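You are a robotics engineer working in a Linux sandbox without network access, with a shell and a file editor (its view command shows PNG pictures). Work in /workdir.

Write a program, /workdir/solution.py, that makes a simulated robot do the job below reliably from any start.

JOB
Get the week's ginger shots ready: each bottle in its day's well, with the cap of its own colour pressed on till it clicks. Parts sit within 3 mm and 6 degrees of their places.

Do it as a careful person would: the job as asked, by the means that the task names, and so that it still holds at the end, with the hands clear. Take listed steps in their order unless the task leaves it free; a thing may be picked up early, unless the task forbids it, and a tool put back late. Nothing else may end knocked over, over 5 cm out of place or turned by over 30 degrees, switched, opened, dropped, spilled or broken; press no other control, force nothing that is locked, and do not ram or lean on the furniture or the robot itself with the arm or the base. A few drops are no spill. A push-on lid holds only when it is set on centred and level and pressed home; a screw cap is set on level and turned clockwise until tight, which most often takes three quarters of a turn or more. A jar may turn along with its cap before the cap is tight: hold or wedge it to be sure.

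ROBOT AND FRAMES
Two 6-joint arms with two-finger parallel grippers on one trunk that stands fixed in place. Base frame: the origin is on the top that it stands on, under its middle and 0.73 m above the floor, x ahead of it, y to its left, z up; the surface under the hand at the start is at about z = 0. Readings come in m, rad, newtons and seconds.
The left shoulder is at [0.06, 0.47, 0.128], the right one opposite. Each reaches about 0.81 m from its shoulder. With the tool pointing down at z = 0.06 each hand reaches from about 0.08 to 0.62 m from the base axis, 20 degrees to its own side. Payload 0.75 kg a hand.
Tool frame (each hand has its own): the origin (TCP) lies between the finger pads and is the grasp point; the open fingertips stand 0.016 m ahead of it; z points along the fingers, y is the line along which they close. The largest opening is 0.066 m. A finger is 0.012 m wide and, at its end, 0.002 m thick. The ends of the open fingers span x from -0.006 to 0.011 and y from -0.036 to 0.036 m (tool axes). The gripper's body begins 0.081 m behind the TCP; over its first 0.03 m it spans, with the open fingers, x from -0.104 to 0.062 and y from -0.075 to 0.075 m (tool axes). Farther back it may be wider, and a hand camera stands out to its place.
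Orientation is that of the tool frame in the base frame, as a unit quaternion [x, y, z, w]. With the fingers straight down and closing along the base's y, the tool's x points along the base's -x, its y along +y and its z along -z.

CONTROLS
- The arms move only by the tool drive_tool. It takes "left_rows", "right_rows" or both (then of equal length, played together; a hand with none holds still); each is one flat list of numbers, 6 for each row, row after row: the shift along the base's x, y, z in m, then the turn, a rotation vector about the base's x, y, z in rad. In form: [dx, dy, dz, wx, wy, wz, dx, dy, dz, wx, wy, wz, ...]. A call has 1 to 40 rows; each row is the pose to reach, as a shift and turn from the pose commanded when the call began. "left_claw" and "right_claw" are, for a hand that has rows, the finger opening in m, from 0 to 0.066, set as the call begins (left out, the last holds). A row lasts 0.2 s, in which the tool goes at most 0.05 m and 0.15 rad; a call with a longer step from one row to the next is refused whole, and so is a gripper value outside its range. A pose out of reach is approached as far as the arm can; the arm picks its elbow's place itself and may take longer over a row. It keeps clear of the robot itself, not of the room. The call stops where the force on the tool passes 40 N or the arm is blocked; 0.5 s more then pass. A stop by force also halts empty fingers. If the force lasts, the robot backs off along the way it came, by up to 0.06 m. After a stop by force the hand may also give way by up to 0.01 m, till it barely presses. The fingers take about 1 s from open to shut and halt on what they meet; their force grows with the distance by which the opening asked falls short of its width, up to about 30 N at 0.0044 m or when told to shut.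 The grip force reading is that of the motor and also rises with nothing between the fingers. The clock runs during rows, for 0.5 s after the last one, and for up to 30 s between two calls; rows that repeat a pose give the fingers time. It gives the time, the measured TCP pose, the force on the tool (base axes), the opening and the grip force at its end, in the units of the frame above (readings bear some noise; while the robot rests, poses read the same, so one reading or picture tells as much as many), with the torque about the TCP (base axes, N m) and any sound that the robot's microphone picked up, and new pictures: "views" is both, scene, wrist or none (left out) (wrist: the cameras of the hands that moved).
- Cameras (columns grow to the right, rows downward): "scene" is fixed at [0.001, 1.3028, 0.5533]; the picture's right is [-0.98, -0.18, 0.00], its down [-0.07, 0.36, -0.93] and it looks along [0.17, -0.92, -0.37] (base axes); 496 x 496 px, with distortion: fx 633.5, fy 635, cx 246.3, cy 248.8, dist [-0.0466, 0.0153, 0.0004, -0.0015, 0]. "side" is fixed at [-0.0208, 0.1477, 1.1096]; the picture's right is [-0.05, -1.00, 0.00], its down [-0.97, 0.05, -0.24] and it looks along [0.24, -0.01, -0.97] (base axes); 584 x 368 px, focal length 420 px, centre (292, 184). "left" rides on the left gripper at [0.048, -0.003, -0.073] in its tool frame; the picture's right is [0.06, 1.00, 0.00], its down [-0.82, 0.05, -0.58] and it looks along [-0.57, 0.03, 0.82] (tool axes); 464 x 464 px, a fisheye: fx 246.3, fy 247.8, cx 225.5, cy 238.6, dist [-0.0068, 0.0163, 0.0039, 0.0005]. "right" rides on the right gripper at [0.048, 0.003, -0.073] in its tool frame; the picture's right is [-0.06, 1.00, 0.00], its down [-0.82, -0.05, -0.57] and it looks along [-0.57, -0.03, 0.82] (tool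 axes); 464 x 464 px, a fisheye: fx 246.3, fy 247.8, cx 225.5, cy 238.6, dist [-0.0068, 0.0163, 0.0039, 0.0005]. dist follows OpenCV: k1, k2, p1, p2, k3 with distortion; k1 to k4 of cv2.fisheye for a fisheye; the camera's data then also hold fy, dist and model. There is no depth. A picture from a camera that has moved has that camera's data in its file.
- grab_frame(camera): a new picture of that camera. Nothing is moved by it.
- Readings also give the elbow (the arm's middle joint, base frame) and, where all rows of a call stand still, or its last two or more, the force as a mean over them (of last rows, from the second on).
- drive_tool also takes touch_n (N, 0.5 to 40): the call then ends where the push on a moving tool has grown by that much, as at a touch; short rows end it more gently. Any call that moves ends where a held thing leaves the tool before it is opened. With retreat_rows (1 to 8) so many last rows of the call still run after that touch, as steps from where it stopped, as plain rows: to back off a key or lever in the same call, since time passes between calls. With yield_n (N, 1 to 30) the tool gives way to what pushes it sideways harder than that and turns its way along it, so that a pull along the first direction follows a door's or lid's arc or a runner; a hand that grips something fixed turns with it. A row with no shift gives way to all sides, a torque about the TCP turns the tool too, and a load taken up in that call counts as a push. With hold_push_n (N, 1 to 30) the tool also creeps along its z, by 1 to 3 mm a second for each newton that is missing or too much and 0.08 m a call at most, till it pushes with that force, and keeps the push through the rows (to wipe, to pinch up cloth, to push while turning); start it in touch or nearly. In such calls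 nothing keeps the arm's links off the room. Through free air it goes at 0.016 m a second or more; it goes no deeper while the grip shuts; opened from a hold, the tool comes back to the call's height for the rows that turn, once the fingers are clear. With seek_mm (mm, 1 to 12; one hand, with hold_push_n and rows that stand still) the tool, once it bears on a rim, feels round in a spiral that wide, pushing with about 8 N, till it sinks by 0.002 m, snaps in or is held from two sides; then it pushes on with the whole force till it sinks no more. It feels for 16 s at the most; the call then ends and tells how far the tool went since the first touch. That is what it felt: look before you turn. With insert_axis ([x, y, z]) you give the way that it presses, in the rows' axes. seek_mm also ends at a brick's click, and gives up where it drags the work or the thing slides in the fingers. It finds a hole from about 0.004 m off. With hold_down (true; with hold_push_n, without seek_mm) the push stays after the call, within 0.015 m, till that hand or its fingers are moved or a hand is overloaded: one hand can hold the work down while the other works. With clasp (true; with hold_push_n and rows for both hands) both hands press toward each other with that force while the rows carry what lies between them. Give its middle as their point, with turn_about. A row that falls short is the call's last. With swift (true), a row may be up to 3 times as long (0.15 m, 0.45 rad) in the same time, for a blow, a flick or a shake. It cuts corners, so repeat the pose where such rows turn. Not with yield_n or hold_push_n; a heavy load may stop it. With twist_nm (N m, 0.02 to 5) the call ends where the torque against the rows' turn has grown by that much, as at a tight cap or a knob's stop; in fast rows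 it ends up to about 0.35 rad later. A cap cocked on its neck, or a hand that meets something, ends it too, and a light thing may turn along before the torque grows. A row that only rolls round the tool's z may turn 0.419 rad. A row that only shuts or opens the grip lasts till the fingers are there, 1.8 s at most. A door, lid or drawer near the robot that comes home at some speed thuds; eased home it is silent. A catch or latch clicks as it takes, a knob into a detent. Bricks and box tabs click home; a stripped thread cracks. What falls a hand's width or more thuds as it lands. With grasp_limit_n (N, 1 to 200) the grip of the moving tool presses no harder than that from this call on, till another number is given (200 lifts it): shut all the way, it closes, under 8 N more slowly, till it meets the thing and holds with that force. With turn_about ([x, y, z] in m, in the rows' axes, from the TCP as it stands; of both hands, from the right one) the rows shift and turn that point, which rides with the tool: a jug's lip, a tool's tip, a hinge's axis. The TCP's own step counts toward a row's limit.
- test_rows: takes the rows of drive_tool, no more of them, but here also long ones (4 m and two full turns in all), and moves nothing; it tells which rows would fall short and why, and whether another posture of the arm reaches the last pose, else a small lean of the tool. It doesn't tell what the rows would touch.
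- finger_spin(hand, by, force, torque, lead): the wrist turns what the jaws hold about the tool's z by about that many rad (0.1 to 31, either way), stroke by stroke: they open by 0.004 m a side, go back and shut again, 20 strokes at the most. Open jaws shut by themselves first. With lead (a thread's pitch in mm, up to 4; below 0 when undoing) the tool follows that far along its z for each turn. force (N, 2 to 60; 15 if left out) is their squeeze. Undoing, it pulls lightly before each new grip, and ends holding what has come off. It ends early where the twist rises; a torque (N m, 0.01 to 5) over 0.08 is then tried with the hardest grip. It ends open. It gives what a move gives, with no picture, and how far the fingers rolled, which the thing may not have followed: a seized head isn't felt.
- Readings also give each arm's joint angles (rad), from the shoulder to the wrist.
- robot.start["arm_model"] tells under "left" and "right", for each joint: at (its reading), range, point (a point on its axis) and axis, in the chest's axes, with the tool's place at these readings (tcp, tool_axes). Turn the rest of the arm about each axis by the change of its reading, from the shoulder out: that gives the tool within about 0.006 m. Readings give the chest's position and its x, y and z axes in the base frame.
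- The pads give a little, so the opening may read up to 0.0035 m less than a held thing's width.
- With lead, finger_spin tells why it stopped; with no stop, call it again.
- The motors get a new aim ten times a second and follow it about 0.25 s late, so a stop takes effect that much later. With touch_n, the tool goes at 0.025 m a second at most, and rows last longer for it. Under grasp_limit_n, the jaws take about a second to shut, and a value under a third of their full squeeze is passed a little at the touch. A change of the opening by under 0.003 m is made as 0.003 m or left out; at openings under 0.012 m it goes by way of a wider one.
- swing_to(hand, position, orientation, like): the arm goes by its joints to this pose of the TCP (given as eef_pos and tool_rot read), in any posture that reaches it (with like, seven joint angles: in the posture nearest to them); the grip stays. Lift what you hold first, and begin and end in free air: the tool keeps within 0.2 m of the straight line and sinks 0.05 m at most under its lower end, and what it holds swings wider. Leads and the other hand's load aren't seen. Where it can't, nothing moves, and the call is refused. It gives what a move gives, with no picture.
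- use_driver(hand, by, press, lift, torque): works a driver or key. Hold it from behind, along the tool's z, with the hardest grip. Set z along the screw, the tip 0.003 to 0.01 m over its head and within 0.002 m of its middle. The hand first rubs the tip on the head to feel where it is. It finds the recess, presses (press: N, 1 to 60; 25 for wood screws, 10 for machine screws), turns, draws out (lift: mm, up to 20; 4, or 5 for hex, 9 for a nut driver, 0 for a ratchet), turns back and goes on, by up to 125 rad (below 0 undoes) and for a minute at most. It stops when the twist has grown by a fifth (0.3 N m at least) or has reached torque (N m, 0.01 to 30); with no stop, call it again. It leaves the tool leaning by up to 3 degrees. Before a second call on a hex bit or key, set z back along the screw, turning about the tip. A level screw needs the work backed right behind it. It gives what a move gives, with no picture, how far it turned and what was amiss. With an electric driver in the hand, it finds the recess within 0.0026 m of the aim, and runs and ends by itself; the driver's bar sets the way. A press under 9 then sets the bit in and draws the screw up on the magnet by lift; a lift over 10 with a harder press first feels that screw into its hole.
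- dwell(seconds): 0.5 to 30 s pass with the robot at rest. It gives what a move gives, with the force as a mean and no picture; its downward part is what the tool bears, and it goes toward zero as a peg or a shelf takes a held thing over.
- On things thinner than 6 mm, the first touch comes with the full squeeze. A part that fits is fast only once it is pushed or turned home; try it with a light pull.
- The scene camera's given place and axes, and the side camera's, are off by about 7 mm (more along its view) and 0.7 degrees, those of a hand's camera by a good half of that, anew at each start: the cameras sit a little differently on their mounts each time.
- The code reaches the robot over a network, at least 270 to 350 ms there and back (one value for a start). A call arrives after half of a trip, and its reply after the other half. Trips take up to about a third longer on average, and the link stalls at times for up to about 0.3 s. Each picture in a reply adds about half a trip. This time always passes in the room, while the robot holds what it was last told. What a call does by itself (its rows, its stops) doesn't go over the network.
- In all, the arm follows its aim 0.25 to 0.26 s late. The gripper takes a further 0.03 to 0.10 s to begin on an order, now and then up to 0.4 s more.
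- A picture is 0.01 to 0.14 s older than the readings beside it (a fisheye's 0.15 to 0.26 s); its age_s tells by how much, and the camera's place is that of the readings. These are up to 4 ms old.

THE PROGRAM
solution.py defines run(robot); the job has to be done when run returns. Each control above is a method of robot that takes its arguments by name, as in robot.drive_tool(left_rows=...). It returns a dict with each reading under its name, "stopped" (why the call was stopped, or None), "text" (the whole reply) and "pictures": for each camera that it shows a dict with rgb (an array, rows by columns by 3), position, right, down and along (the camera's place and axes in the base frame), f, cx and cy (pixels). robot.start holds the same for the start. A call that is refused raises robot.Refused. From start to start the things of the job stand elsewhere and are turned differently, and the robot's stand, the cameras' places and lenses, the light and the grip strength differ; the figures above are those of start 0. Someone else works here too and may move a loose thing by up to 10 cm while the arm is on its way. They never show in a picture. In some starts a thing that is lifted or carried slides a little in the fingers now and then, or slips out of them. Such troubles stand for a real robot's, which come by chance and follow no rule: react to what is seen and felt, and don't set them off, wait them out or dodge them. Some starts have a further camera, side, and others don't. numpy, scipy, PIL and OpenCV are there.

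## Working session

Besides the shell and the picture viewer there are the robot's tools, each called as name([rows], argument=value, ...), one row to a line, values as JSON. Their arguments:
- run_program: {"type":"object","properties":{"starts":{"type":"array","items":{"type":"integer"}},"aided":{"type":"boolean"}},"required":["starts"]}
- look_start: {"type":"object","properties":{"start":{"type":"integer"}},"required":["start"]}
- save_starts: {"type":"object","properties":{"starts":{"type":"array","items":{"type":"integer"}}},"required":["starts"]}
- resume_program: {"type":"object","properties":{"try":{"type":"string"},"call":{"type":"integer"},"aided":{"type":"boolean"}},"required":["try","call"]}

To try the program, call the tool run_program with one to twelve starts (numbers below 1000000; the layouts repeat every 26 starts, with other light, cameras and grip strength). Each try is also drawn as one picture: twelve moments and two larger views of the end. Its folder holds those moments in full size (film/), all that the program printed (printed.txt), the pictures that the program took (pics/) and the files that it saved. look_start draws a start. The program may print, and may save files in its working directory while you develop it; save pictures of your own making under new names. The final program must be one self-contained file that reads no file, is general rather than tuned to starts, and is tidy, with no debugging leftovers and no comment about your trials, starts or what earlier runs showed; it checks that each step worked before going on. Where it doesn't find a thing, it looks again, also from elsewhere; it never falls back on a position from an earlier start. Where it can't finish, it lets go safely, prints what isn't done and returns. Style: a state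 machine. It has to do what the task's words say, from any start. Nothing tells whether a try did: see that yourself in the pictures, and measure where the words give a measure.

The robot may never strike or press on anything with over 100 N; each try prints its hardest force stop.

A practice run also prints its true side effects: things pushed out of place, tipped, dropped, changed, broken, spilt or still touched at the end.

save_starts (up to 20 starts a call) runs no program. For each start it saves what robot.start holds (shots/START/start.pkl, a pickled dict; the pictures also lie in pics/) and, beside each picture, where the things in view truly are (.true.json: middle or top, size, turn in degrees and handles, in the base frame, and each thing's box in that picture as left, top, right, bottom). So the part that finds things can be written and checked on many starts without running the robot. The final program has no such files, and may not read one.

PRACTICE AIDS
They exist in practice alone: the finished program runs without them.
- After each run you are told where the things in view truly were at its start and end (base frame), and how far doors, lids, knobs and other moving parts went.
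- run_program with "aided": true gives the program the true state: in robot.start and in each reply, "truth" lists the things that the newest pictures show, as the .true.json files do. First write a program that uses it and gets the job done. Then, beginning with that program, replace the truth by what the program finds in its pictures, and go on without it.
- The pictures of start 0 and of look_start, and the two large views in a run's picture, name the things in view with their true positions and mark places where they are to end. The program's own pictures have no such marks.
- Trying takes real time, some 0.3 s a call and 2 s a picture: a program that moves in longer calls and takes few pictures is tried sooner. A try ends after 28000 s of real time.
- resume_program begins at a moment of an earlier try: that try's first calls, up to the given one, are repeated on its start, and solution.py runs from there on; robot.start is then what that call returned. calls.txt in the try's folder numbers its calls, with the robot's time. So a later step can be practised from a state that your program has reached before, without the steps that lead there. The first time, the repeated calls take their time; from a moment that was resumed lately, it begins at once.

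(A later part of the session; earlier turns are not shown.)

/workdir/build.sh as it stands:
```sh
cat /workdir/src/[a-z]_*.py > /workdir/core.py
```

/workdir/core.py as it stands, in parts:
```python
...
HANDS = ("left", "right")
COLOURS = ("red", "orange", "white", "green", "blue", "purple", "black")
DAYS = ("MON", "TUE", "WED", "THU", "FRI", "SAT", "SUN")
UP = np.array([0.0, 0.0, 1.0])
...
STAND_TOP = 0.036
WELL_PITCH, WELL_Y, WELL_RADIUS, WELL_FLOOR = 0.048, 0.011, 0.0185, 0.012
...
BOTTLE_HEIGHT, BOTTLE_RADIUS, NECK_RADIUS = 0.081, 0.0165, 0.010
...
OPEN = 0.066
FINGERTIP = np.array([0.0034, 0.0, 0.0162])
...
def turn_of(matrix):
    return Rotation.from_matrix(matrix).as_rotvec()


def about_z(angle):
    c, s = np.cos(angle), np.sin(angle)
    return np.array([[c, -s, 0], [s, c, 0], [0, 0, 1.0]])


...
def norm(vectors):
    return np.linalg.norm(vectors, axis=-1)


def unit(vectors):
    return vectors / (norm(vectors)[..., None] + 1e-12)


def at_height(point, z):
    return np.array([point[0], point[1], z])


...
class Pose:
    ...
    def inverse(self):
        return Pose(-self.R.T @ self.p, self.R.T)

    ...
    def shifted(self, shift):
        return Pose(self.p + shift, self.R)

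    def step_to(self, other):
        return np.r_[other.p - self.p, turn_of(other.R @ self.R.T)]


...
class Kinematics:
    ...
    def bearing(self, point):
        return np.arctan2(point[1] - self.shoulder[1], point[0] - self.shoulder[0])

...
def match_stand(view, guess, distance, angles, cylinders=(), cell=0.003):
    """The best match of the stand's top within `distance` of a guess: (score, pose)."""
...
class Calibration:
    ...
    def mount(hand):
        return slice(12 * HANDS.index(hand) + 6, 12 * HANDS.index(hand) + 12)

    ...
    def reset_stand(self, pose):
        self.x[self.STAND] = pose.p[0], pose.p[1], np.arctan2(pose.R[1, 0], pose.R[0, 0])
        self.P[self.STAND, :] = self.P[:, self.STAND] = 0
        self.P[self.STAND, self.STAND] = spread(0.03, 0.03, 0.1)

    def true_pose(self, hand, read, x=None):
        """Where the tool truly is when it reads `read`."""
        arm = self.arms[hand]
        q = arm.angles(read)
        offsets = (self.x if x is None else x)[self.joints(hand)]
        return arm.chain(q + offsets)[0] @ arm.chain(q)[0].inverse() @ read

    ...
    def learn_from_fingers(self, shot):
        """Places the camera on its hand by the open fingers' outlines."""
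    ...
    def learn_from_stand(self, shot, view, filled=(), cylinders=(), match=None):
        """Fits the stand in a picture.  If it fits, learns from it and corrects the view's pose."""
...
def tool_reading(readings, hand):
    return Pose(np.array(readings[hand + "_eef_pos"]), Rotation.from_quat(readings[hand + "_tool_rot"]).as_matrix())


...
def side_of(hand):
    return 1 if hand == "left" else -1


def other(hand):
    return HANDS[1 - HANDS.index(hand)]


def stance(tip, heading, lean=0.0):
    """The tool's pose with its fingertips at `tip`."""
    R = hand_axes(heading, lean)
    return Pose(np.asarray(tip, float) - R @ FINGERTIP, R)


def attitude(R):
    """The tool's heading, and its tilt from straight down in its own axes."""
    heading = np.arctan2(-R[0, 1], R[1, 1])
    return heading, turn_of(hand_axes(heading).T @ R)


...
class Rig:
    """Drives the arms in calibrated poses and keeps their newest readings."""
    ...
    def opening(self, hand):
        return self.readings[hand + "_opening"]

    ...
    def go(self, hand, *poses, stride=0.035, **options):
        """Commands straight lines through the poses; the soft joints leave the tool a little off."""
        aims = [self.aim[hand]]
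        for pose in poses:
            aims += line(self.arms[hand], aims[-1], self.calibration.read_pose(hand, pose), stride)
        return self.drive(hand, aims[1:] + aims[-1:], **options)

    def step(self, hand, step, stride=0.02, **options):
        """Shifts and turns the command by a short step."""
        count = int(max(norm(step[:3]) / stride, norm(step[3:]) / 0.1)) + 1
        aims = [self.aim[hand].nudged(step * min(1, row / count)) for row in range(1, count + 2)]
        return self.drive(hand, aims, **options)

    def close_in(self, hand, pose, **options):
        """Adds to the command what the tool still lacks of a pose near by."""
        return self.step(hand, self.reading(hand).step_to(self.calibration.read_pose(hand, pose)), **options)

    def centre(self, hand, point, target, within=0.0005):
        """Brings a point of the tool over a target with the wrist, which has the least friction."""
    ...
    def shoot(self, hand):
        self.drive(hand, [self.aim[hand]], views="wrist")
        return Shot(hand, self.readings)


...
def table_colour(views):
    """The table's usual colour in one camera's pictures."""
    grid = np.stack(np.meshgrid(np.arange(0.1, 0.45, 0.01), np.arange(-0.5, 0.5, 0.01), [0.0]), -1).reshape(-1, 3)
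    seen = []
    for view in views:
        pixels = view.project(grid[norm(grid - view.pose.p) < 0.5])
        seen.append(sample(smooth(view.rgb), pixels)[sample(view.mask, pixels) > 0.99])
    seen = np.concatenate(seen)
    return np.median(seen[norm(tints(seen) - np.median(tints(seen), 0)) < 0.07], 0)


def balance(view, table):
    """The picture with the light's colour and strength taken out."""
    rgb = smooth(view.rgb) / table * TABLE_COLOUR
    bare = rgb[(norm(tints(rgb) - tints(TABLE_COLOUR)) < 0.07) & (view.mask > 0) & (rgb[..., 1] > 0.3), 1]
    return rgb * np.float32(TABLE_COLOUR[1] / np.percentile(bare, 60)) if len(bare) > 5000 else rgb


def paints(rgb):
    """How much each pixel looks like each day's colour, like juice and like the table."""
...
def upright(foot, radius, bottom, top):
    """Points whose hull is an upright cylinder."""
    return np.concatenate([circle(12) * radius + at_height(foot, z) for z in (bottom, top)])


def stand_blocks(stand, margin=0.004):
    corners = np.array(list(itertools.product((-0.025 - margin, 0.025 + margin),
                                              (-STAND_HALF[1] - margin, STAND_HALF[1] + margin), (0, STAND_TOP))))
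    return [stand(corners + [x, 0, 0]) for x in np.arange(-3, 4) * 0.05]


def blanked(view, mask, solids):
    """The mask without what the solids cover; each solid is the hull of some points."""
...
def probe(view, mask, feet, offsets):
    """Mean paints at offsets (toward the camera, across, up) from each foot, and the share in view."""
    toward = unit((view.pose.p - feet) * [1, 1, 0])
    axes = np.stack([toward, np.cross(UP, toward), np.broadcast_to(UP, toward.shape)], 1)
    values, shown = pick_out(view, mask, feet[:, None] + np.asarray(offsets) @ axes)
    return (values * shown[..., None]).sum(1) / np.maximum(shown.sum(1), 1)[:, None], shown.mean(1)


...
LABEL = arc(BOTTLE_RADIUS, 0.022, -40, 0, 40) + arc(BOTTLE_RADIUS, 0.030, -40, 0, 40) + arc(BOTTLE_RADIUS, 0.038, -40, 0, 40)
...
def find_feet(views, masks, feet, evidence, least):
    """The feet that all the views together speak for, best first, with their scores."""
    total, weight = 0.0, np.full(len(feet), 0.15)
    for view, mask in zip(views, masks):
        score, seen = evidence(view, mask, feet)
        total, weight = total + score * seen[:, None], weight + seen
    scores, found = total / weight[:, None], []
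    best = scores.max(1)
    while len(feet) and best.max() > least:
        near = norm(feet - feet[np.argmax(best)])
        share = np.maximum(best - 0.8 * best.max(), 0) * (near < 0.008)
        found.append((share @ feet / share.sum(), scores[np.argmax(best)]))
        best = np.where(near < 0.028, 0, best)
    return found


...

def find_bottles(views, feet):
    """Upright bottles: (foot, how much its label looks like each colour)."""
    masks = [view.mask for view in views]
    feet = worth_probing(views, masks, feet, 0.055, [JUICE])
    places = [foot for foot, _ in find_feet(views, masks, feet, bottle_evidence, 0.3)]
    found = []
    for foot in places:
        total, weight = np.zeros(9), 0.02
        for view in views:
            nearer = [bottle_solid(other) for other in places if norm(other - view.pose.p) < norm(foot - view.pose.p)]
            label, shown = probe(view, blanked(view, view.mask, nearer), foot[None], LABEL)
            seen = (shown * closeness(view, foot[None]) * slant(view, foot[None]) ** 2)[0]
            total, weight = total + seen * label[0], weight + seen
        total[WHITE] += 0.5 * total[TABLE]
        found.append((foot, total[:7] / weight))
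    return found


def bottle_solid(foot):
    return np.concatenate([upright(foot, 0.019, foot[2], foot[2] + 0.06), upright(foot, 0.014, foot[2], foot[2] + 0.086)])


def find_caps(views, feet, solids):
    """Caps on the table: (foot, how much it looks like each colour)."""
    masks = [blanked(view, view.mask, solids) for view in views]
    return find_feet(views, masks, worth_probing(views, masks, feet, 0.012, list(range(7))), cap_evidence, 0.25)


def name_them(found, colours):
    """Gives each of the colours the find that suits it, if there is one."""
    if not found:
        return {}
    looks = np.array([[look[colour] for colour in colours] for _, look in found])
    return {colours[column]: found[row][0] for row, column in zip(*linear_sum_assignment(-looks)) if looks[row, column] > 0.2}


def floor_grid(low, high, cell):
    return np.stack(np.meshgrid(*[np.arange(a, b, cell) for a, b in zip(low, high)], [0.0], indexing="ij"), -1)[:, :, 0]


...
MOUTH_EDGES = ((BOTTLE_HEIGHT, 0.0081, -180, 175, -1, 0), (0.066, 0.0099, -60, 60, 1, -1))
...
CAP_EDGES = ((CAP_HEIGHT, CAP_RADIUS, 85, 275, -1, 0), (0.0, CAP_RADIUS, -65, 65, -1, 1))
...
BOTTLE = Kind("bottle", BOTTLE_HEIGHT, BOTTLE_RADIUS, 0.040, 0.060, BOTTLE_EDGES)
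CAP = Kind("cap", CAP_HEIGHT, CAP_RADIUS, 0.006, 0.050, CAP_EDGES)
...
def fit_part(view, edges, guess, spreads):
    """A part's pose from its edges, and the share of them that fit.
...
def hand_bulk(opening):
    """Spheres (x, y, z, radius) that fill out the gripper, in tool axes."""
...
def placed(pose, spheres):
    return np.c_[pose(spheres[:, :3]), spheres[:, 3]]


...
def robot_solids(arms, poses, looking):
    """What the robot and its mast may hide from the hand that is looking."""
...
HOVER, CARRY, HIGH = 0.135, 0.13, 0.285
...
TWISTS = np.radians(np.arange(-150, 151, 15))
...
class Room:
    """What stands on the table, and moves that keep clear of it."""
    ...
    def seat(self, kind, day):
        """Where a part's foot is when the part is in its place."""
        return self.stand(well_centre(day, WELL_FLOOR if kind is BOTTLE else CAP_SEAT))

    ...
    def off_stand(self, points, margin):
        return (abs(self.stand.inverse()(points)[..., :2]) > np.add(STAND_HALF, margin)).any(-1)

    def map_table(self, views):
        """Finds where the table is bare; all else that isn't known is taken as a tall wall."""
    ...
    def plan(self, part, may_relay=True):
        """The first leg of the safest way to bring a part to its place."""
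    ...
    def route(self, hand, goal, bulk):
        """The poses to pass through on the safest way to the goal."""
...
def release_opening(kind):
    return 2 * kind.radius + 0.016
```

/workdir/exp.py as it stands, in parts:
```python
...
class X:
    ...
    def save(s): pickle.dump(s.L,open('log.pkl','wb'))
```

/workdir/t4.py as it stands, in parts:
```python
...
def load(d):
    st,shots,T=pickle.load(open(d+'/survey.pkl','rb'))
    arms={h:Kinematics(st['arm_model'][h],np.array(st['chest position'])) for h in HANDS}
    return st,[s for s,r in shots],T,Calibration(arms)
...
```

```bash
cd /workdir; cat > src/f_eyes.py <<'EOF'


# ---------------------------------------------------------------- keeping track by sight

class Eyes:
    """Takes pictures with the hands and keeps the calibration and the room up to date."""

    def __init__(self, rig, room):
        self.rig, self.room, self.calibration = rig, room, rig.calibration
        self.table = {}

    def masked(self, shot):
        view = self.calibration.view(shot)
        view.mask = blanked(view, view.mask, robot_solids(self.rig.arms, shot.poses, shot.hand))
        return view

    def coloured(self, view, hand):
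        view.balanced = balance(view, self.table[hand])
        view.paints = paints(view.balanced)
        return view

    def views(self, shots):
        views = [self.masked(shot) for shot in shots]
        for hand in HANDS:
            if hand not in self.table:
                self.table[hand] = table_colour([view for view, shot in zip(views, shots) if shot.hand == hand])
        return [self.coloured(view, shot.hand) for view, shot in zip(views, shots)]

    def in_the_way(self):
        return [(*foot[:2], foot[2], foot[2] + 0.088, 0.019) for foot in self.room.bottles()]

    def find_stand(self, shots):
        """Looks for the stand anywhere on the table and takes the place that most pictures agree on."""
        middle, angles = Pose(np.array([0.22, 0, 0]), np.eye(3)), np.radians(np.arange(0, 360, 8))
        matches = [match_stand(self.masked(shot), middle, 0.36, angles, cell=0.006) for shot in shots]

        def support(match):
            apart = np.array([match[1].step_to(pose) for _, pose in matches])
            agree = (norm(apart[:, :3]) < 0.04) & (abs(apart[:, 5]) < 0.2)
            return match[0] + agree @ np.square([score for score, _ in matches])

        self.calibration.reset_stand(max(matches, key=support)[1])
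        shots = sorted(shots, key=lambda shot: norm(shot.read.p - self.room.stand.p))
        return sum(self.learn(shot, self.masked(shot), 0.04) for shot in shots) >= 2

    def learn(self, shot, view, distance=0.0):
        """Learns from the stand if the picture shows it, within `distance` of where it should be."""
        stand, match = self.room.stand, None
        if norm((view.pose.p - stand.p)[:2]) > 0.45:
            return False
        if distance:
            score, match = match_stand(view, stand, distance, np.radians(np.arange(-8, 9, 2)), self.in_the_way())
            if score < 0.4:
                return False
        return self.calibration.learn_from_stand(shot, view, list(self.room.filled), self.in_the_way(), match)

    def look(self, hand, hiding=()):
        """A new view from a hand; `hiding` are the solids that it holds."""
        shot = self.rig.shoot(hand)
        view = self.masked(shot)
        mask, view.mask = view.mask, blanked(view, view.mask, hiding)
        view.shows_stand = self.learn(shot, view)
        view.mask = mask
        view.tool = view.pose @ view.mount.inverse()
        return self.coloured(view, hand)

    def spot(self, views, wanted, centre=None):
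        """Finds the wanted parts on the table, or near `centre`, and notes their places."""
        room, found = self.room, {}
        low, high = ((-0.18, -0.68), (0.66, 0.68)) if centre is None else (centre[:2] - 0.16, centre[:2] + 0.16)
        feet = floor_grid(low, high, 0.003 if centre is None else 0.002).reshape(-1, 3)
        feet = feet[room.off_stand(feet, 0.008)]
        seated = [bottle_solid(room.seat(BOTTLE, day)) for day in room.filled]
        bottles = find_bottles(views, feet, seated) if any(kind is BOTTLE for kind, _ in wanted) else []
        caps = find_caps(views, feet, stand_blocks(room.stand) + seated + [bottle_solid(foot) for foot, _ in bottles])
        for kind, finds in ((BOTTLE, bottles), (CAP, caps)):
            days = [day for each, day in wanted if each is kind]
            for (foot, look), day in itertools.product(finds, days):
                look[day] += 0.25 * (norm(room.places.get((kind, day), np.inf) - foot) < 0.02)
            found.update({(kind, day): foot for day, foot in name_them(finds, days, 0.4 if kind is BOTTLE else 0.6).items()})
        room.places.update(found)
        return found
EOF
python - <<'EOF'
s=open('/workdir/src/d_see.py').read()
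s=s.replace('''def find_bottles(views, feet):''','''def find_bottles(views, feet, solids):''')
s=s.replace('''    masks = [view.mask for view in views]
    feet = worth''','''    masks = [blanked(view, view.mask, solids) for view in views]
    feet = worth''')
s=s.replace('''        for view in views:
            nearer = [bottle_solid(other) for other in places if norm(other - view.pose.p) < norm(foot - view.pose.p)]
            label, shown = probe(view, blanked(view, view.mask, nearer), foot[None], LABEL)''','''        for view, mask in zip(views, masks):
            nearer = [bottle_solid(each) for each in places if norm(each - view.pose.p) < norm(foot - view.pose.p)]
            label, shown = probe(view, blanked(view, mask, nearer), foot[None], LABEL)''')
s=s.replace("def name_them(found, colours):","def name_them(found, colours, least):").replace("looks[row, column] > 0.2}","looks[row, column] > least}").replace("    if not found:\n        return {}","    if not found or not colours:\n        return {}")
open('/workdir/src/d_see.py','w').write(s)
EOF
cat > src/g_job.py <<'EOF'


# ---------------------------------------------------------------- the job

SURVEY = [(0.26, 0.48, -90), (0.26, 0.43, -120), (0.14, 0.18, -120), (0.22, 0.18, -90),
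          (0.26, 0.33, -60), (0.26, 0.33, -30), (0.24, 0.40, 0)]
MOST_TRIES = 8


class State(Enum):
    SURVEY = auto()
    CALIBRATE = auto()
    CHOOSE = auto()
    SEARCH = auto()
    APPROACH = auto()
    GRASP = auto()
    SET_DOWN = auto()
    INSERT = auto()
    SET_CAP = auto()
    PRESS = auto()
    CHECK = auto()
    FINISH = auto()
    DONE = auto()


class Job:
    """Each state has a method of its name that does one step, checks it and gives the next state."""

    def __init__(self, robot):
        self.rig = Rig(robot)
        self.room = Room(self.rig)
        self.eyes = Eyes(self.rig, self.room)
        self.parts = [(kind, day) for kind in (BOTTLE, CAP) for day in range(7)]
        self.tries = dict.fromkeys(self.parts, 0)
        self.shots, self.mouths = [], {}
        self.part = self.leg = self.load = None

    def run(self):
        state = State.SURVEY
        while state is not State.DONE:
            state = getattr(self, state.name.lower())()

    # -- what is at hand

    @property
    def hand(self):
        return self.leg.hand

    @property
    def kind(self):
        return self.part[0]

    @property
    def day(self):
        return self.part[1]

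    def to_do(self):
        return [(kind, day) for kind, day in self.parts if day not in (self.room.filled if kind is BOTTLE else self.room.capped)]

    def holding(self):
        return self.rig.opening(self.hand) > 1.2 * self.kind.radius

    def bulk(self, hand):
        spheres = hand_bulk(self.rig.opening(hand))
        if self.load is None:
            return spheres
        heights = np.arange(0.01, self.kind.height, 0.015)
        return np.r_[spheres, placed(self.load, np.c_[np.outer(heights, UP), 0 * heights + self.kind.radius])]

    # -- moves

    def travel(self, hand, goal, **options):
        return self.rig.go(hand, *self.room.route(hand, goal, self.bulk(hand)), **options)

    def rise(self, hand, height):
        """Straight up until the fingertips are at this height."""
        for _ in range(3):
            lack = height - self.rig.pose(hand)(FINGERTIP)[2]
            if lack > 0.006:
                self.rig.step(hand, np.r_[lack * UP, 0, 0, 0])

    def park(self, hand):
        goal = stance((0.26, 0.52 * side_of(hand), HIGH), 0)
        if norm(self.rig.pose(hand).p - goal.p) > 0.04:
            self.travel(hand, goal, claw=OPEN)

    def sink(self, point, target, **options):
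        """Straight down until a point of the tool is at the target's height, then over the target."""
        drop = target[2] - self.rig.pose(self.hand)(point)[2]
        free = self.rig.step(self.hand, np.r_[drop * UP, 0, 0, 0], **options)
        return free and self.rig.centre(self.hand, point, target) < 0.003

    def come_over(self, pose, point):
        """Down to a pose in stages, so that the joints end up all moving the same way."""
        for height in (0.022, 0.012, 0.0):
            if not self.rig.close_in(self.hand, pose.shifted(height * UP)):
                return False
        return self.rig.centre(self.hand, point, pose(point)) < 0.003

    def let_go(self):
        self.rig.grip(self.hand, release_opening(self.kind))
        self.load = None
        self.rise(self.hand, HOVER + 0.01)
        self.rig.grip(self.hand, OPEN)

    def tour(self, hand):
        """Pictures of the table from above a hand's half."""
        shots = []
        for x, y, heading in SURVEY:
            self.travel(hand, stance((x, y * side_of(hand), HIGH), np.radians(heading) * side_of(hand)), claw=OPEN)
            shots.append(self.rig.shoot(hand))
        self.park(hand)
        return shots

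    # -- getting to know the table

    def survey(self):
        for hand in HANDS:
            arm, pose = self.rig.arms[hand], self.rig.pose(hand)
            out = (pose.p - arm.shoulder) * [1, 1, 0]
            above = at_height(arm.shoulder + unit(out) * min(norm(out), 0.42), HIGH + 0.02)
            self.rig.go(hand, Pose(above, pose.R), stance((0.26, 0.52 * side_of(hand), HIGH), 0), claw=OPEN)
        self.rig.calibration.reset_stand(Pose(np.array([2.0, 0, 0]), np.eye(3)))
        self.shots = self.tour("left") + self.tour("right")
        for shot in self.shots:
            self.rig.calibration.learn_from_fingers(shot)
        if not self.eyes.find_stand(self.shots):
            return State.FINISH
        self.take_stock()
        return State.CALIBRATE

    def take_stock(self):
        views = self.eyes.views(self.shots)
        self.room.places.clear()
        self.eyes.spot(views, self.to_do())
        self.room.map_table(views)

    def calibrate(self):
        """Each hand looks at the stand from close by, turned and leaning in several ways."""
        for hand in HANDS:
            arm, side = self.rig.arms[hand], side_of(hand)
            for twist, lean, z in ((0, 0, 0.2), (1.4, 0, 0.15), (0.3, 0.4, 0.16), (-1.4, 0, 0.15), (-0.6, 0.35, 0.2), (-2.4, 0, 0.17)):
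                targets = self.room.stand([(x, y, z) for x in (-0.1, -0.05, 0, 0.05, 0.1) for y in (-0.05, 0, 0.05)])
                out = (targets - arm.shoulder) * [1, 1, 0]
                tips = targets - unit(out) * np.maximum(norm(out) - 0.46 - 0.1 * lean, 0)[:, None]
                poses = [stance(tip, arm.bearing(tip) + twist * side, lean) for tip in tips]
                risks = self.room.risks(hand, poses, hand_bulk(OPEN))
                best = np.argmin(risks + 10 * norm(tips - self.room.stand.p))
                if risks[best] < 2 and self.travel(hand, poses[best]):
                    shot = self.rig.shoot(hand)
                    self.eyes.learn(shot, self.eyes.masked(shot), 0.04)
                    self.shots.append(shot)
            self.park(hand)
        self.take_stock()
        return State.CHOOSE

    def choose(self):
        open_parts = [(kind, day) for kind, day in self.to_do()
                      if self.tries[kind, day] < MOST_TRIES and (kind is BOTTLE or day in self.room.filled)]
        if not open_parts:
            return State.FINISH
        self.part = open_parts[0]
        self.tries[self.part] += 1
        if self.part not in self.room.places:
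            return State.SEARCH
        self.leg = self.room.plan(self.part)
        self.park(other(self.hand))
        return State.APPROACH

    def search(self):
        for hand in HANDS:
            self.park(hand)
        self.shots = self.tour("left") + self.tour("right")
        self.take_stock()
        return State.CHOOSE

    # -- picking up

    def approach(self):
        """Hovers over the part and makes sure that it is still there."""
        expected = self.room.places[self.part]
        self.travel(self.hand, stance(at_height(expected, HOVER), self.leg.heading, self.leg.lean), claw=OPEN)
        found = self.eyes.spot([self.eyes.look(self.hand)], self.to_do(), expected)
        if self.part not in found:
            del self.room.places[self.part]
            return State.CHOOSE
        return State.GRASP if norm(found[self.part] - expected) < 0.02 else State.CHOOSE

    def grasp(self):
        hand, kind, heading = self.hand, self.kind, self.leg.heading
        foot = self.room.places[self.part]
        self.rig.grip(hand, kind.opening)
        near = stance(foot + (kind.grip_height + 0.018) * UP, heading, self.leg.lean)
        if not self.come_over(near, FINGERTIP):
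            self.rise(hand, HOVER)
            return State.CHOOSE
        view = self.eyes.look(hand)
        pose, fit = fit_part(view, kind.edges, Pose(foot, about_z(heading)), [0.003, 0.003, 0.0025, 0.005, 0.005])
        pose = self.rig.pose(hand) @ view.tool.inverse() @ pose
        if fit < 0.5:
            self.rise(hand, HOVER)
            return State.CHOOSE
        grip = pose.p + kind.grip_height * UP
        for above in (0.007, 0.0):
            self.sink(FINGERTIP, grip + above * UP)
        self.rig.grip(hand, 0.0)
        self.load = self.rig.pose(hand).inverse() @ pose
        self.load.p[1] = 0
        del self.room.places[self.part]
        self.rise(hand, CARRY + kind.grip_height)
        if not self.feel_load():
            return self.lost()
        if self.leg.spot is not None:
            return State.SET_DOWN
        return State.INSERT if kind is BOTTLE else State.SET_CAP

    def feel_load(self):
        """Looks how the part lies in the fingers.  Gives the view, or None if the part is gone."""
        if not self.holding():
            return None
        held = self.rig.pose(self.hand) @ self.load
        view = self.eyes.look(self.hand, [held(upright(np.zeros(3), self.kind.radius + 0.003, 0, self.kind.height))])
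        pose, fit = fit_part(view, self.kind.edges, view.tool @ self.load, [0.002, 0.001, 0.002, 0.01, 0.03])
        if fit > 0.5:
            self.load = view.tool.inverse() @ pose
        return view if self.holding() else None

    def lost(self):
        self.let_go()
        return State.CHOOSE

    # -- putting down

    def tool_for(self, foot, heading):
        """The tool's pose that has the load upright with its foot there."""
        tool = Pose(foot, np.eye(3)) @ self.load.inverse()
        return Pose(foot, about_z(heading - attitude(tool.R)[0])) @ self.load.inverse()

    def heading_for(self, foot):
        headings = self.rig.arms[self.hand].bearing(foot) + TWISTS
        without = [(BOTTLE, self.day)] if self.kind is CAP else []
        risks = [self.room.risks(self.hand, [self.tool_for(at_height(foot, z), heading) for heading in headings],
                                 hand_bulk(release_opening(self.kind)), without) for z in (foot[2], foot[2] + 0.03, CARRY)]
        return headings[np.argmin(np.max(risks, 0) + 0.05 * TWISTS ** 2)]

    def bear_down(self, height):
        """Lowers the load till it rests on something.  Gives how far above `height` that is."""
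        def above():
            return self.rig.pose(self.hand)(self.load.p)[2] - height

        self.rig.step(self.hand, np.r_[0, 0, -above(), 0, 0, 0], 0.005, touch_n=10)
        for _ in range(4):
            before = above()
            self.rig.step(self.hand, np.r_[0, 0, -0.003, 0, 0, 0])
            if before - above() < 0.001 and above() < 0.004:
                break
        return above()

    def set_down(self):
        """Leaves the part where the other hand can take it."""
        spot = self.leg.spot
        heading = self.heading_for(spot)
        self.travel(self.hand, self.tool_for(at_height(spot, CARRY), heading), stride=0.025)
        if not self.feel_load():
            return self.lost()
        self.come_over(self.tool_for(spot + 0.008 * UP, heading), self.load.p)
        self.bear_down(0.0)
        self.room.places[self.part] = at_height(self.rig.pose(self.hand)(self.load.p), 0)
        self.let_go()
        self.tries[self.part] -= 0.5
        return State.CHOOSE

    def insert(self):
        """Lowers the bottle into its well."""
        heading = self.heading_for(self.room.seat(*self.part))
        self.travel(self.hand, self.tool_for(at_height(self.room.seat(*self.part), CARRY), heading), stride=0.025)
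        if not self.feel_load():
            return self.lost()
        self.come_over(self.tool_for(at_height(self.room.seat(*self.part), STAND_TOP + 0.009), heading), self.load.p)
        view = self.feel_load()
        if not view:
            return self.lost()
        well = self.rig.pose(self.hand)(view.tool.inverse()(self.room.seat(*self.part)))
        self.rig.centre(self.hand, self.load.p, well)
        self.sink(self.load.p, at_height(well, STAND_TOP + 0.004))
        self.sink(self.load.p, at_height(well, STAND_TOP - 0.012), stride=0.005, touch_n=10)
        self.bear_down(WELL_FLOOR)
        self.let_go()
        return State.CHECK

    def set_cap(self):
        """Lowers the cap over its bottle's mouth."""
        mouth = self.room.stand(self.mouths[self.day])
        heading = self.heading_for(self.room.seat(*self.part))
        self.travel(self.hand, self.tool_for(mouth + about_z(heading) @ [0.02, 0, 0.045], heading), stride=0.025)
        view = self.feel_load()
        if not view:
            return self.lost()
        mouth = self.rig.pose(self.hand)(view.tool.inverse()(self.find_mouth(view)))
        self.come_over(self.tool_for(mouth + 0.008 * UP, heading), self.load.p)
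        if not self.feel_load():
            return self.lost()
        self.rig.centre(self.hand, self.load.p, mouth)
        self.sink(self.load.p, mouth + 0.004 * UP)
        self.sink(self.load.p, mouth - 0.008 * UP, stride=0.004, touch_n=8)
        return State.PRESS

    def find_mouth(self, view):
        guess = Pose(self.room.seat(BOTTLE, self.day), np.eye(3))
        pose, fit = fit_part(view, MOUTH_EDGES, guess, [0.002, 0.002, 0.0005, 0.005, 0.005])
        return pose(BOTTLE_HEIGHT * UP)

    def press(self):
        """Presses the cap home until it clicks."""
        hand, heard, pressed = self.hand, len(self.rig.sounds), 0.0
        rest = self.rig.readings[hand + "_force"][2]
        for _ in range(10):
            before = self.rig.pose(hand).p[2]
            self.rig.step(hand, np.r_[0, 0, -0.004, 0, 0, 0])
            pressed += 0.004 - (before - self.rig.pose(hand).p[2])
            if len(self.rig.sounds) > heard or self.rig.readings[hand + "_force"][2] - rest > 24:
                break
        self.rig.step(hand, np.r_[0, 0, pressed, 0, 0, 0])
        self.let_go()
        return State.CHECK

    def check(self):
        view = self.eyes.look(self.hand)
        if self.kind is BOTTLE:
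            self.room.filled.add(self.day)
            self.mouths[self.day] = self.room.stand.inverse()(self.find_mouth(view))
        else:
            self.room.capped.add(self.day)
        return State.CHOOSE

    def finish(self):
        for hand in HANDS:
            self.park(hand)
        for kind, day in self.to_do():
            print(f"Not done: the {COLOURS[day]} {kind.name} for {DAYS[day]}.")
        return State.DONE


def run(robot):
    Job(robot).run()
EOF
sh build.sh
cat > dev.py <<'EOF'
"""Development wrapper: logs states, calls and fits to log.txt and pictures to log.pkl."""
import pickle,time,traceback,core
from core import *
np.set_printoptions(precision=1,suppress=True,linewidth=200)
def instrument(robot,Job=None):
    f=open('log.txt','w'); L=[]; T={}
    def say(*a): print(*a,file=f,flush=True)
    class R:
        start=robot.start; n=0
        def __getattr__(s,name):
            def call(**kw):
                r=getattr(robot,name)(**kw); R.n+=1
                for t in r.get('truth') or []: T[t['name']]=t
                h='left' if 'left_rows' in kw else 'right'
                tip=job.rig.calibration.true_pose(h,tool_reading(r,h)); ld=job.load
                say(f"  {R.n} {r['clock']} {h[0]} n{len(kw.get(h+'_rows',[]))//6} {'tip' if ld is None else 'foot'}",tip(FINGERTIP if ld is None else ld.p)*1e3,'F',r[h+'_force'],'op',r[h+'_opening'],*(['tilt',np.degrees((tip.R@ld.R)[:2,2])] if ld is not None else []),r['stopped'] or '',r.get('heard') or '','PIC' if r.get('pictures') else '')
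                if r.get('pictures'): L.append((R.n,h,job.part and (job.part[0].name,job.part[1]),{k:v for k,v in r.items() if k!='text'},job.rig.calibration.x.copy(),ld))
                return r
            return call
    job=(Job or core.Job)(R()); job.say=say; job.T=T; job.R=R
    for t in robot.start.get('truth') or []: T[t['name']]=t
    def truth(part):
        t=T.get(f"{COLOURS[part[1]]} {'shot bottle' if part[0] is BOTTLE else 'bottle cap'}"); return t and (t['centre'],t['tilt'])
    for st in State:
        nm=st.name.lower()
        if hasattr(job,nm):
            def w(fn=getattr(job,nm),nm=nm):
                t=time.process_time(); say('>>',nm.upper(),job.part and (job.part[0].name,COLOURS[job.part[1]]) if nm!='choose' else ''); r=fn()
                if nm=='choose' and job.leg: say('   leg',job.leg.hand,round(np.degrees(job.leg.heading)),round(np.degrees(job.leg.lean)),job.leg.spot is not None and job.leg.spot*1e3,round(job.leg.risk,1))
                if nm in('survey','calibrate','search'): say('   places',{k[0].name[0]+str(k[1]):(np.round((v-truth(k)[0])[:2]*1e3) if truth(k) else np.round(v[:2]*1e3)) for k,v in job.room.places.items()},'stand',job.rig.calibration.x[24:]*[1e3,1e3,57.3])
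                say('<<',r.name,f'cpu {time.process_time()-t:.1f}',job.part and truth(job.part) or ''); return r
            setattr(job,nm,w)
    fp=core.fit_part.__dict__.get('orig',core.fit_part)
    def fit(view,edges,guess,spreads):
        p,q=fp(view,edges,guess,spreads); d=guess.inverse()@p
        say('   fit','cap' if edges is CAP_EDGES else 'mouth' if edges is MOUTH_EDGES else 'bottle',round(q,2),'d',d.p*1e3,np.degrees(turn_of(d.R))[:2],'at',p.p*1e3,'tool',view.tool.inverse()(p.p)*1e3,'stand',getattr(view,'shows_stand',None),*[int(x) for x in getattr(view,'fit',())]); return p,q
    fit.orig=fp; core.fit_part=fit
    job.save=lambda: pickle.dump((robot.start,L,job.eyes.table,job.room.walls,job.room.bare),open('log.pkl','wb'))
    return job
def run(robot,Job=None):
    job=instrument(robot,Job)
    try: job.run()
    except Exception: job.say(traceback.format_exc()); print(traceback.format_exc()[-600:])
    finally: job.save()
    print('tries',[round(v,1) for v in job.tries.values()],'sounds',job.rig.sounds)
EOF
cat > solution.py <<'EOF'
import sys; sys.path.insert(0,'/workdir')
from dev import run
EOF
```

```text
(no output)
```

run_program(starts=[0], aided=true)

```text
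start 0: the program ran to its end; ended at 1495 s after 926 calls; force stops 0; side effects: none; picture: runs/009_start0/film.png
truly, at the start (base frame, m): marble shot stand middle [0.293, 0.055, 0.018], turned 102.0 degrees; red shot bottle middle [0.347, 0.518, 0.041], turned -88.0 degrees; orange shot bottle middle [0.232, 0.323, 0.041], turned -119.0 degrees; white shot bottle middle [0.383, 0.467, 0.041], turned -93.0 degrees; green shot bottle middle [0.05, 0.104, 0.041], turned 137.0 degrees; blue shot bottle middle [0.162, 0.122, 0.041], turned -106.0 degrees; purple shot bottle middle [0.381, 0.302, 0.041], turned 93.0 degrees; black shot bottle middle [0.479, 0.351, 0.041], turned -94.0 degrees; red bottle cap middle [0.477, -0.279, 0.009], turned 66.0 degrees; orange bottle cap middle [0.131, -0.039, 0.009], turned -95.0 degrees; white bottle cap middle [0.061, -0.076, 0.009], turned -147.0 degrees; green bottle cap middle [0.135, -0.109, 0.009], turned -166.0 degrees; blue bottle cap middle [0.255, -0.377, 0.009], turned -96.0 degrees; purple bottle cap middle [0.303, -0.283, 0.009], turned 38.0 degrees; black bottle cap middle [0.266, -0.219, 0.009], turned -1.0 degrees; leaflet middle [0.577, -0.003, 0.133], turned -99.0 degrees
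truly, at the end (base frame, m): marble shot stand middle [0.293, 0.055, 0.018], turned 102.0 degrees; red shot bottle middle [0.312, -0.088, 0.053], turned -129.0 degrees; orange shot bottle middle [0.302, -0.043, 0.053], turned -141.0 degrees; white shot bottle middle [0.292, 0.004, 0.053], turned -154.0 degrees; green shot bottle middle [0.283, 0.052, 0.053], turned 51.0 degrees; blue shot bottle middle [0.273, 0.099, 0.053], turned -93.0 degrees; purple shot bottle middle [0.263, 0.145, 0.053], turned 62.0 degrees; black shot bottle middle [0.253, 0.194, 0.053], turned -133.0 degrees; red bottle cap middle [0.312, -0.088, 0.089], turned 159.0 degrees; orange bottle cap middle [0.302, -0.043, 0.089], turned -54.0 degrees; white bottle cap middle [0.292, 0.004, 0.089], turned 161.0 degrees; green bottle cap middle [0.283, 0.052, 0.089], turned -163.0 degrees; blue bottle cap middle [0.274, 0.099, 0.09], turned -53.0 degrees; purple bottle cap middle [0.263, 0.145, 0.089], turned 82.0 degrees; black bottle cap middle [0.253, 0.194, 0.089], turned -118.0 degrees; lid middle [0.64, -0.48, 0.107], turned -78.0 degrees
tries [3.5, 1, 1, 1, 1, 1, 3, 1, 1, 1, 1, 1, 1, 4.5] sounds ['snap', 'snap', 'snap', 'snap', 'snap', 'snap']
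```

```bash
cd /workdir; d=runs/009_start0; grep -v '^  [0-9]' $d/log.txt | cut -c1-175 | grep -v '^>> CHOOSE' | head -75
```

```text
>> SURVEY None
   places {'b1': array([ 1., -3.]), 'b0': array([ 3., -1.]), 'b3': array([ 1., -1.]), 'b2': array([ 4., -4.]), 'b4': array([-0., -4.]), 'b6': array([-2., -3.]), 'b5': array([ 
<< CALIBRATE cpu 8.9 
>> CALIBRATE None
   places {'b2': array([ 4., -4.]), 'b1': array([ 1., -3.]), 'b0': array([ 3., -2.]), 'b4': array([-2., -2.]), 'b3': array([-1., -1.]), 'b6': array([ 3., -4.]), 'b5': array([ 
<< CHOOSE cpu 6.1 
   leg left -21 0 [200. -10.   0.] 3.5
<< APPROACH cpu 0.7 ([0.347, 0.518, 0.041], 0)
>> APPROACH ('bottle', 'red')
<< CHOOSE cpu 0.1 ([0.347, 0.518, 0.041], 0)
   leg left -21 0 [200. -10.   0.] 3.5
<< SEARCH cpu 0.0 ([0.347, 0.518, 0.041], 0)
>> SEARCH ('bottle', 'red')
   places {'b1': array([ 1., -4.]), 'b0': array([ 3., -2.]), 'b3': array([ 1., -1.]), 'b2': array([ 7., -3.]), 'b6': array([-2., -4.]), 'b4': array([-1., -4.]), 'b5': array([ 
<< CHOOSE cpu 2.2 ([0.347, 0.518, 0.041], 0)
   leg left -21 0 [200. -10.   0.] 3.5
<< APPROACH cpu 0.7 ([0.347, 0.518, 0.041], 0)
>> APPROACH ('bottle', 'red')
<< GRASP cpu 0.1 ([0.347, 0.518, 0.041], 0)
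>> GRASP ('bottle', 'red')
   fit bottle 0.87 d [-1.8  0.6  0.9] [0.2 0.5] at [350.  515.5   0.9] tool [ 5.2  1.2 72.3] stand False
   fit bottle 0.88 d [ 0.1 -0.4  0.4] [-0.  -0.2] at [346.7 514.3 130.8] tool [ 4.  -0.4 55.2] stand False
<< SET_DOWN cpu 0.2 ([0.345, 0.518, 0.17], 2)
>> SET_DOWN ('bottle', 'red')
   fit bottle 0.96 d [ 0.3  0.4 -0.3] [ 0.  -0.3] at [200.2  -5.9 126.4] tool [ 3.7 -0.  55.5] stand True 159 161
<< CHOOSE cpu 0.2 ([0.199, -0.006, 0.041], 0)
   leg left -74 24 False 7.2
<< APPROACH cpu 1.3 ([0.199, -0.006, 0.041], 0)
>> APPROACH ('bottle', 'red')
<< GRASP cpu 0.1 ([0.199, -0.006, 0.041], 0)
>> GRASP ('bottle', 'red')
   fit bottle 0.74 d [5.1 0.1 0.5] [-0.   0.5] at [200.3 -10.5   0.5] tool [21.5  0.1 71. ] stand False 37 58
   fit bottle 0.76 d [0.4 0.2 0.5] [ 0.  -0.7] at [200.2 -10.3 131.2] tool [20.7  0.2 51.9] stand True 160 165
<< INSERT cpu 0.3 ([0.2, -0.007, 0.17], 2)
>> INSERT ('bottle', 'red')
   fit bottle 0.74 d [-0.5 -0.   0.1] [-0.1  0.7] at [307.1 -88.3 123.2] tool [21.1  0.2 51.7] stand True 90 90
   fit bottle 0.56 d [-0.2  0.9  0.2] [ 0.3 -0. ] at [311.8 -93.2  43.6] tool [21.2  1.1 51.4] stand True 57 77
<< CHECK cpu 0.3 ([0.312, -0.088, 0.053], 0)
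>> CHECK ('bottle', 'red')
   fit mouth 0.98 d [ 0.1 -0.1 -0.3] [0.3 0.2] at [311.7 -92.1  11.7] tool [ 65.5   2.1 137.5] stand True 69 90
<< CHOOSE cpu 0.1 ([0.312, -0.088, 0.053], 0)
   leg left -41 24 False 4.4
<< APPROACH cpu 1.1 ([0.232, 0.323, 0.041], 0)
>> APPROACH ('bottle', 'orange')
<< GRASP cpu 0.1 ([0.232, 0.323, 0.041], 0)
>> GRASP ('bottle', 'orange')
   fit bottle 0.73 d [6.1 1.7 0.7] [0.2 0.4] at [234.7 318.8   0.7] tool [19.8  2.2 69.9] stand True 34 35
   fit bottle 0.57 d [0.3 0.2 0.3] [0.1 0.4] at [231.8 318.  129.5] tool [21.   0.2 51.6] stand True 68 69
<< INSERT cpu 0.3 ([0.23, 0.321, 0.169], 1)
>> INSERT ('bottle', 'orange')
   fit bottle 0.61 d [0.1 0.4 0.2] [ 0.1 -0.7] at [305.5 -45.7 134.4] tool [20.8  0.6 51.4] stand True 74 74
   fit bottle 0.59 d [-0.6 -1.2  0.7] [-0.2 -1.2] at [300.5 -45.9  43. ] tool [21.1 -0.6 50.6] stand False 46 66
<< CHECK cpu 0.4 ([0.303, -0.042, 0.053], 0)
>> CHECK ('bottle', 'orange')
   fit mouth 0.97 d [ 0.6 -0.7 -0.5] [0.2 0.2] at [302.7 -45.8  11.5] tool [ 66.3  -1.6 135.6] stand True 75 92
<< CHOOSE cpu 0.1 ([0.303, -0.042, 0.053], 0)
   leg left -1 12 False 2.0
<< APPROACH cpu 0.3 ([0.383, 0.467, 0.041], 0)
>> APPROACH ('bottle', 'white')
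<< GRASP cpu 0.1 ([0.383, 0.467, 0.041], 0)
>> GRASP ('bottle', 'white')
   fit bottle 0.82 d [-3.9 -0.1  1. ] [0.1 0.5] at [385.9 463.6   1. ] tool [18.6  0.  69.7] stand False 0 0
   fit bottle 0.62 d [ 1.   0.1 -0.5] [0.1 0. ] at [383.1 462.6 128.2] tool [ 9.7  0.1 57.4] stand False 0 0
<< INSERT cpu 0.3 ([0.381, 0.466, 0.168], 2)
>> INSERT ('bottle', 'white')
   fit bottle 0.65 d [ 0.4 -0.3  0. ] [ 0.  -0.2] at [294.4   2.4 133.7] tool [ 9.2 -0.2 57.5] stand True 107 107
   fit bottle 0.73 d [-1.1  0.4  0.2] [0.2 0.4] at [291.8   3.7  42.2] tool [10.3  0.2 57.1] stand True 62 75
<< CHECK cpu 0.3 ([0.293, 0.005, 0.053], 0)
>> CHECK ('bottle', 'white')
   fit mouth 1.0 d [ 0.4 -0.8 -0.5] [0.1 0.2] at [292.9   1.4  11.5] tool [ 30.1   0.  149.7] stand True 128 145
<< CHOOSE cpu 0.1 ([0.293, 0.005, 0.053], 0)
   leg left 29 0 False 1.2
<< APPROACH cpu 0.4 ([0.05, 0.104, 0.041], 0)
>> APPROACH ('bottle', 'green')
<< GRASP cpu 0.1 ([0.05, 0.104, 0.041], 0)
```

```bash
cd /workdir; d=runs/009_start0; awk "/>> SET_CAP \('cap', 'blue'\)/,/>> CHOOSE/" $d/log.txt | cut -c1-170; grep -c . $d/log.txt
```

```text
>> SET_CAP ('cap', 'blue')
  721 1163.3 r n20 foot [275.9 110.6 134.5] F [-5.9, -12.0, -2.1] op 0.0262 tilt [1.7 0.8]   
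  722 1164.4 r n1 foot [276.3 111.5 135. ] F [-6.1, -13.4, -2.3] op 0.0262 tilt [1.7 0.7]   
  723 1165.4 r n1 foot [276.2 111.6 135.1] F [-5.0, -12.0, -2.7] op 0.0262 tilt [1.5 0.7]   PIC
   fit cap 0.86 d [0.4 0.1 0.4] [ 0.1 -0.7] at [276.2 111.8 135.3] tool [ 4.9  0.4 22.4] stand True 59 61
   fit mouth 0.97 d [ 0.5 -0.1  0. ] [-0.   0.1] at [274.5  97.6  12. ] tool [ 65.9  -0.5 130.5] stand True 59 61
  724 1167.0 r n2 foot [274.7  98.  111.6] F [5.3, 13.2, 1.2] op 0.0262 tilt [0.5 1. ]   
  725 1168.3 r n2 foot [275.1  98.3 113.2] F [6.4, 13.4, 1.4] op 0.0262 tilt [0.1 0.2]   
  726 1169.5 r n2 foot [274.8  98.2 103.9] F [5.2, 12.6, 1.1] op 0.0262 tilt [-0.1 -0.3]   
  727 1170.6 r n1 foot [274.7  98.2 104. ] F [3.9, 11.3, 0.4] op 0.0262 tilt [-0.1 -0.3]   PIC
   fit cap 0.95 d [ 0.3 -0.  -0.7] [ 0.  -0.3] at [274.5  98.9 103.2] tool [ 4.9  0.4 23.1] stand True 33 37
  728 1172.1 r n2 foot [275.1  97.4 101.8] F [5.3, 11.7, 0.7] op 0.0262 tilt [-0.3 -0.4]   
  729 1173.4 r n2 foot [274.7  97.  101.9] F [0.3, 1.7, -2.6] op 0.0262 tilt [-0.3 -0.4]   
  730 1174.7 r n2 foot [274.7  96.9 102. ] F [-0.1, -3.0, -2.9] op 0.0262 tilt [-0.3 -0.3]   
  731 1175.9 r n2 foot [274.3  99.7 103.6] F [4.2, 10.2, 0.0] op 0.0262 tilt [-0.2 -1.2]   
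  732 1177.2 r n2 foot [274.   99.4  97. ] F [4.6, 11.1, 0.4] op 0.0262 tilt [-0.3 -1.3]   
  733 1178.4 r n2 foot [273.2  96.3  96.2] F [1.2, 3.7, -0.7] op 0.0262 tilt [-0.1 -0.4]   
  734 1179.6 r n2 foot [275.3  98.   97. ] F [0.7, -0.5, -1.5] op 0.0262 tilt [-0.7 -0.8]   
  735 1180.9 r n2 foot [275.4  98.2  97.4] F [0.9, 2.7, -0.5] op 0.0262 tilt [-0.7 -0.9]   
  736 1182.2 r n2 foot [274.9  97.7  97.4] F [-0.1, 0.9, -2.1] op 0.0262 tilt [-0.6 -0.7]   
  737 1183.7 r n5 foot [275.4  99.2  96.6] F [3.4, 7.3, 1.7] op 0.0262 tilt [-0.7 -1.1] stopped in row 3 (right hand): the force on the tool changed by as much as was ask
<< PRESS cpu 0.4 ([0.273, 0.099, 0.107], 1)
>> PRESS ('cap', 'blue')
  738 1184.9 r n2 foot [275.1  98.5  92.1] F [2.9, 5.4, 0.8] op 0.0262 tilt [-0.6 -1.2]   
  739 1186.2 r n2 foot [275.3  98.9  91.2] F [2.6, 7.4, 2.4] op 0.0262 tilt [-0.7 -1.5]   
  740 1187.5 r n2 foot [275.4  99.6  90. ] F [2.3, 4.8, 1.7] op 0.0262 tilt [-0.8 -1.6]   
  741 1188.7 r n2 foot [275.2  99.5  86.5] F [1.1, 4.3, 1.8] op 0.0262 tilt [-0.7 -1.8]   
  742 1190.0 r n2 foot [275.   98.9  82.6] F [2.2, 3.8, 1.7] op 0.0262 tilt [-0.8 -1.7]   
  743 1191.2 r n2 foot [275.1  98.8  81. ] F [0.5, 1.4, 2.3] op 0.0262 tilt [-0.9 -1.8]   
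  744 1192.5 r n2 foot [275.4 100.   80.4] F [0.8, 0.9, 3.9] op 0.0262 tilt [-1.  -2.2]   
  745 1193.8 r n2 foot [276.  101.9  80.1] F [1.1, 3.5, 6.3] op 0.0262 tilt [-1.1 -2.8]   
  746 1195.1 r n2 foot [276.6 103.3  80.4] F [2.0, 3.8, 10.0] op 0.0262 tilt [-1.3 -3.3]   
  747 1196.3 r n2 foot [276.5 104.3  80.2] F [-0.5, 0.4, 12.0] op 0.0262 tilt [-1.3 -3.6]   
  748 1197.8 r n3 foot [273.7  97.5  82.4] F [-4.2, -9.8, -1.6] op 0.0262 tilt [-0.7 -1.4]   
  749 1200.3 r n3 foot [273.7  97.5  82.6] F [-0.5, -1.8, -0.4] op 0.0432 tilt [-0.7 -1.4]   
  750 1201.9 r n4 tip [273.7  97.  135.3] F [-1.1, -4.9, -3.7] op 0.0432   
  751 1203.1 r n2 tip [273.7  96.4 145.1] F [-1.5, -4.1, -3.9] op 0.0432   
  752 1205.4 r n3 tip [273.8  96.1 145.3] F [-1.7, -4.1, -1.9] op 0.0659   
<< CHECK cpu 0.0 ([0.274, 0.099, 0.09], 0)
>> CHECK ('cap', 'blue')
  753 1206.5 r n1 tip [273.8  96.2 145.4] F [-1.6, -3.6, -0.1] op 0.0659   PIC
<< CHOOSE cpu 0.1 ([0.274, 0.099, 0.09], 0)
>> CHOOSE 
1240
```

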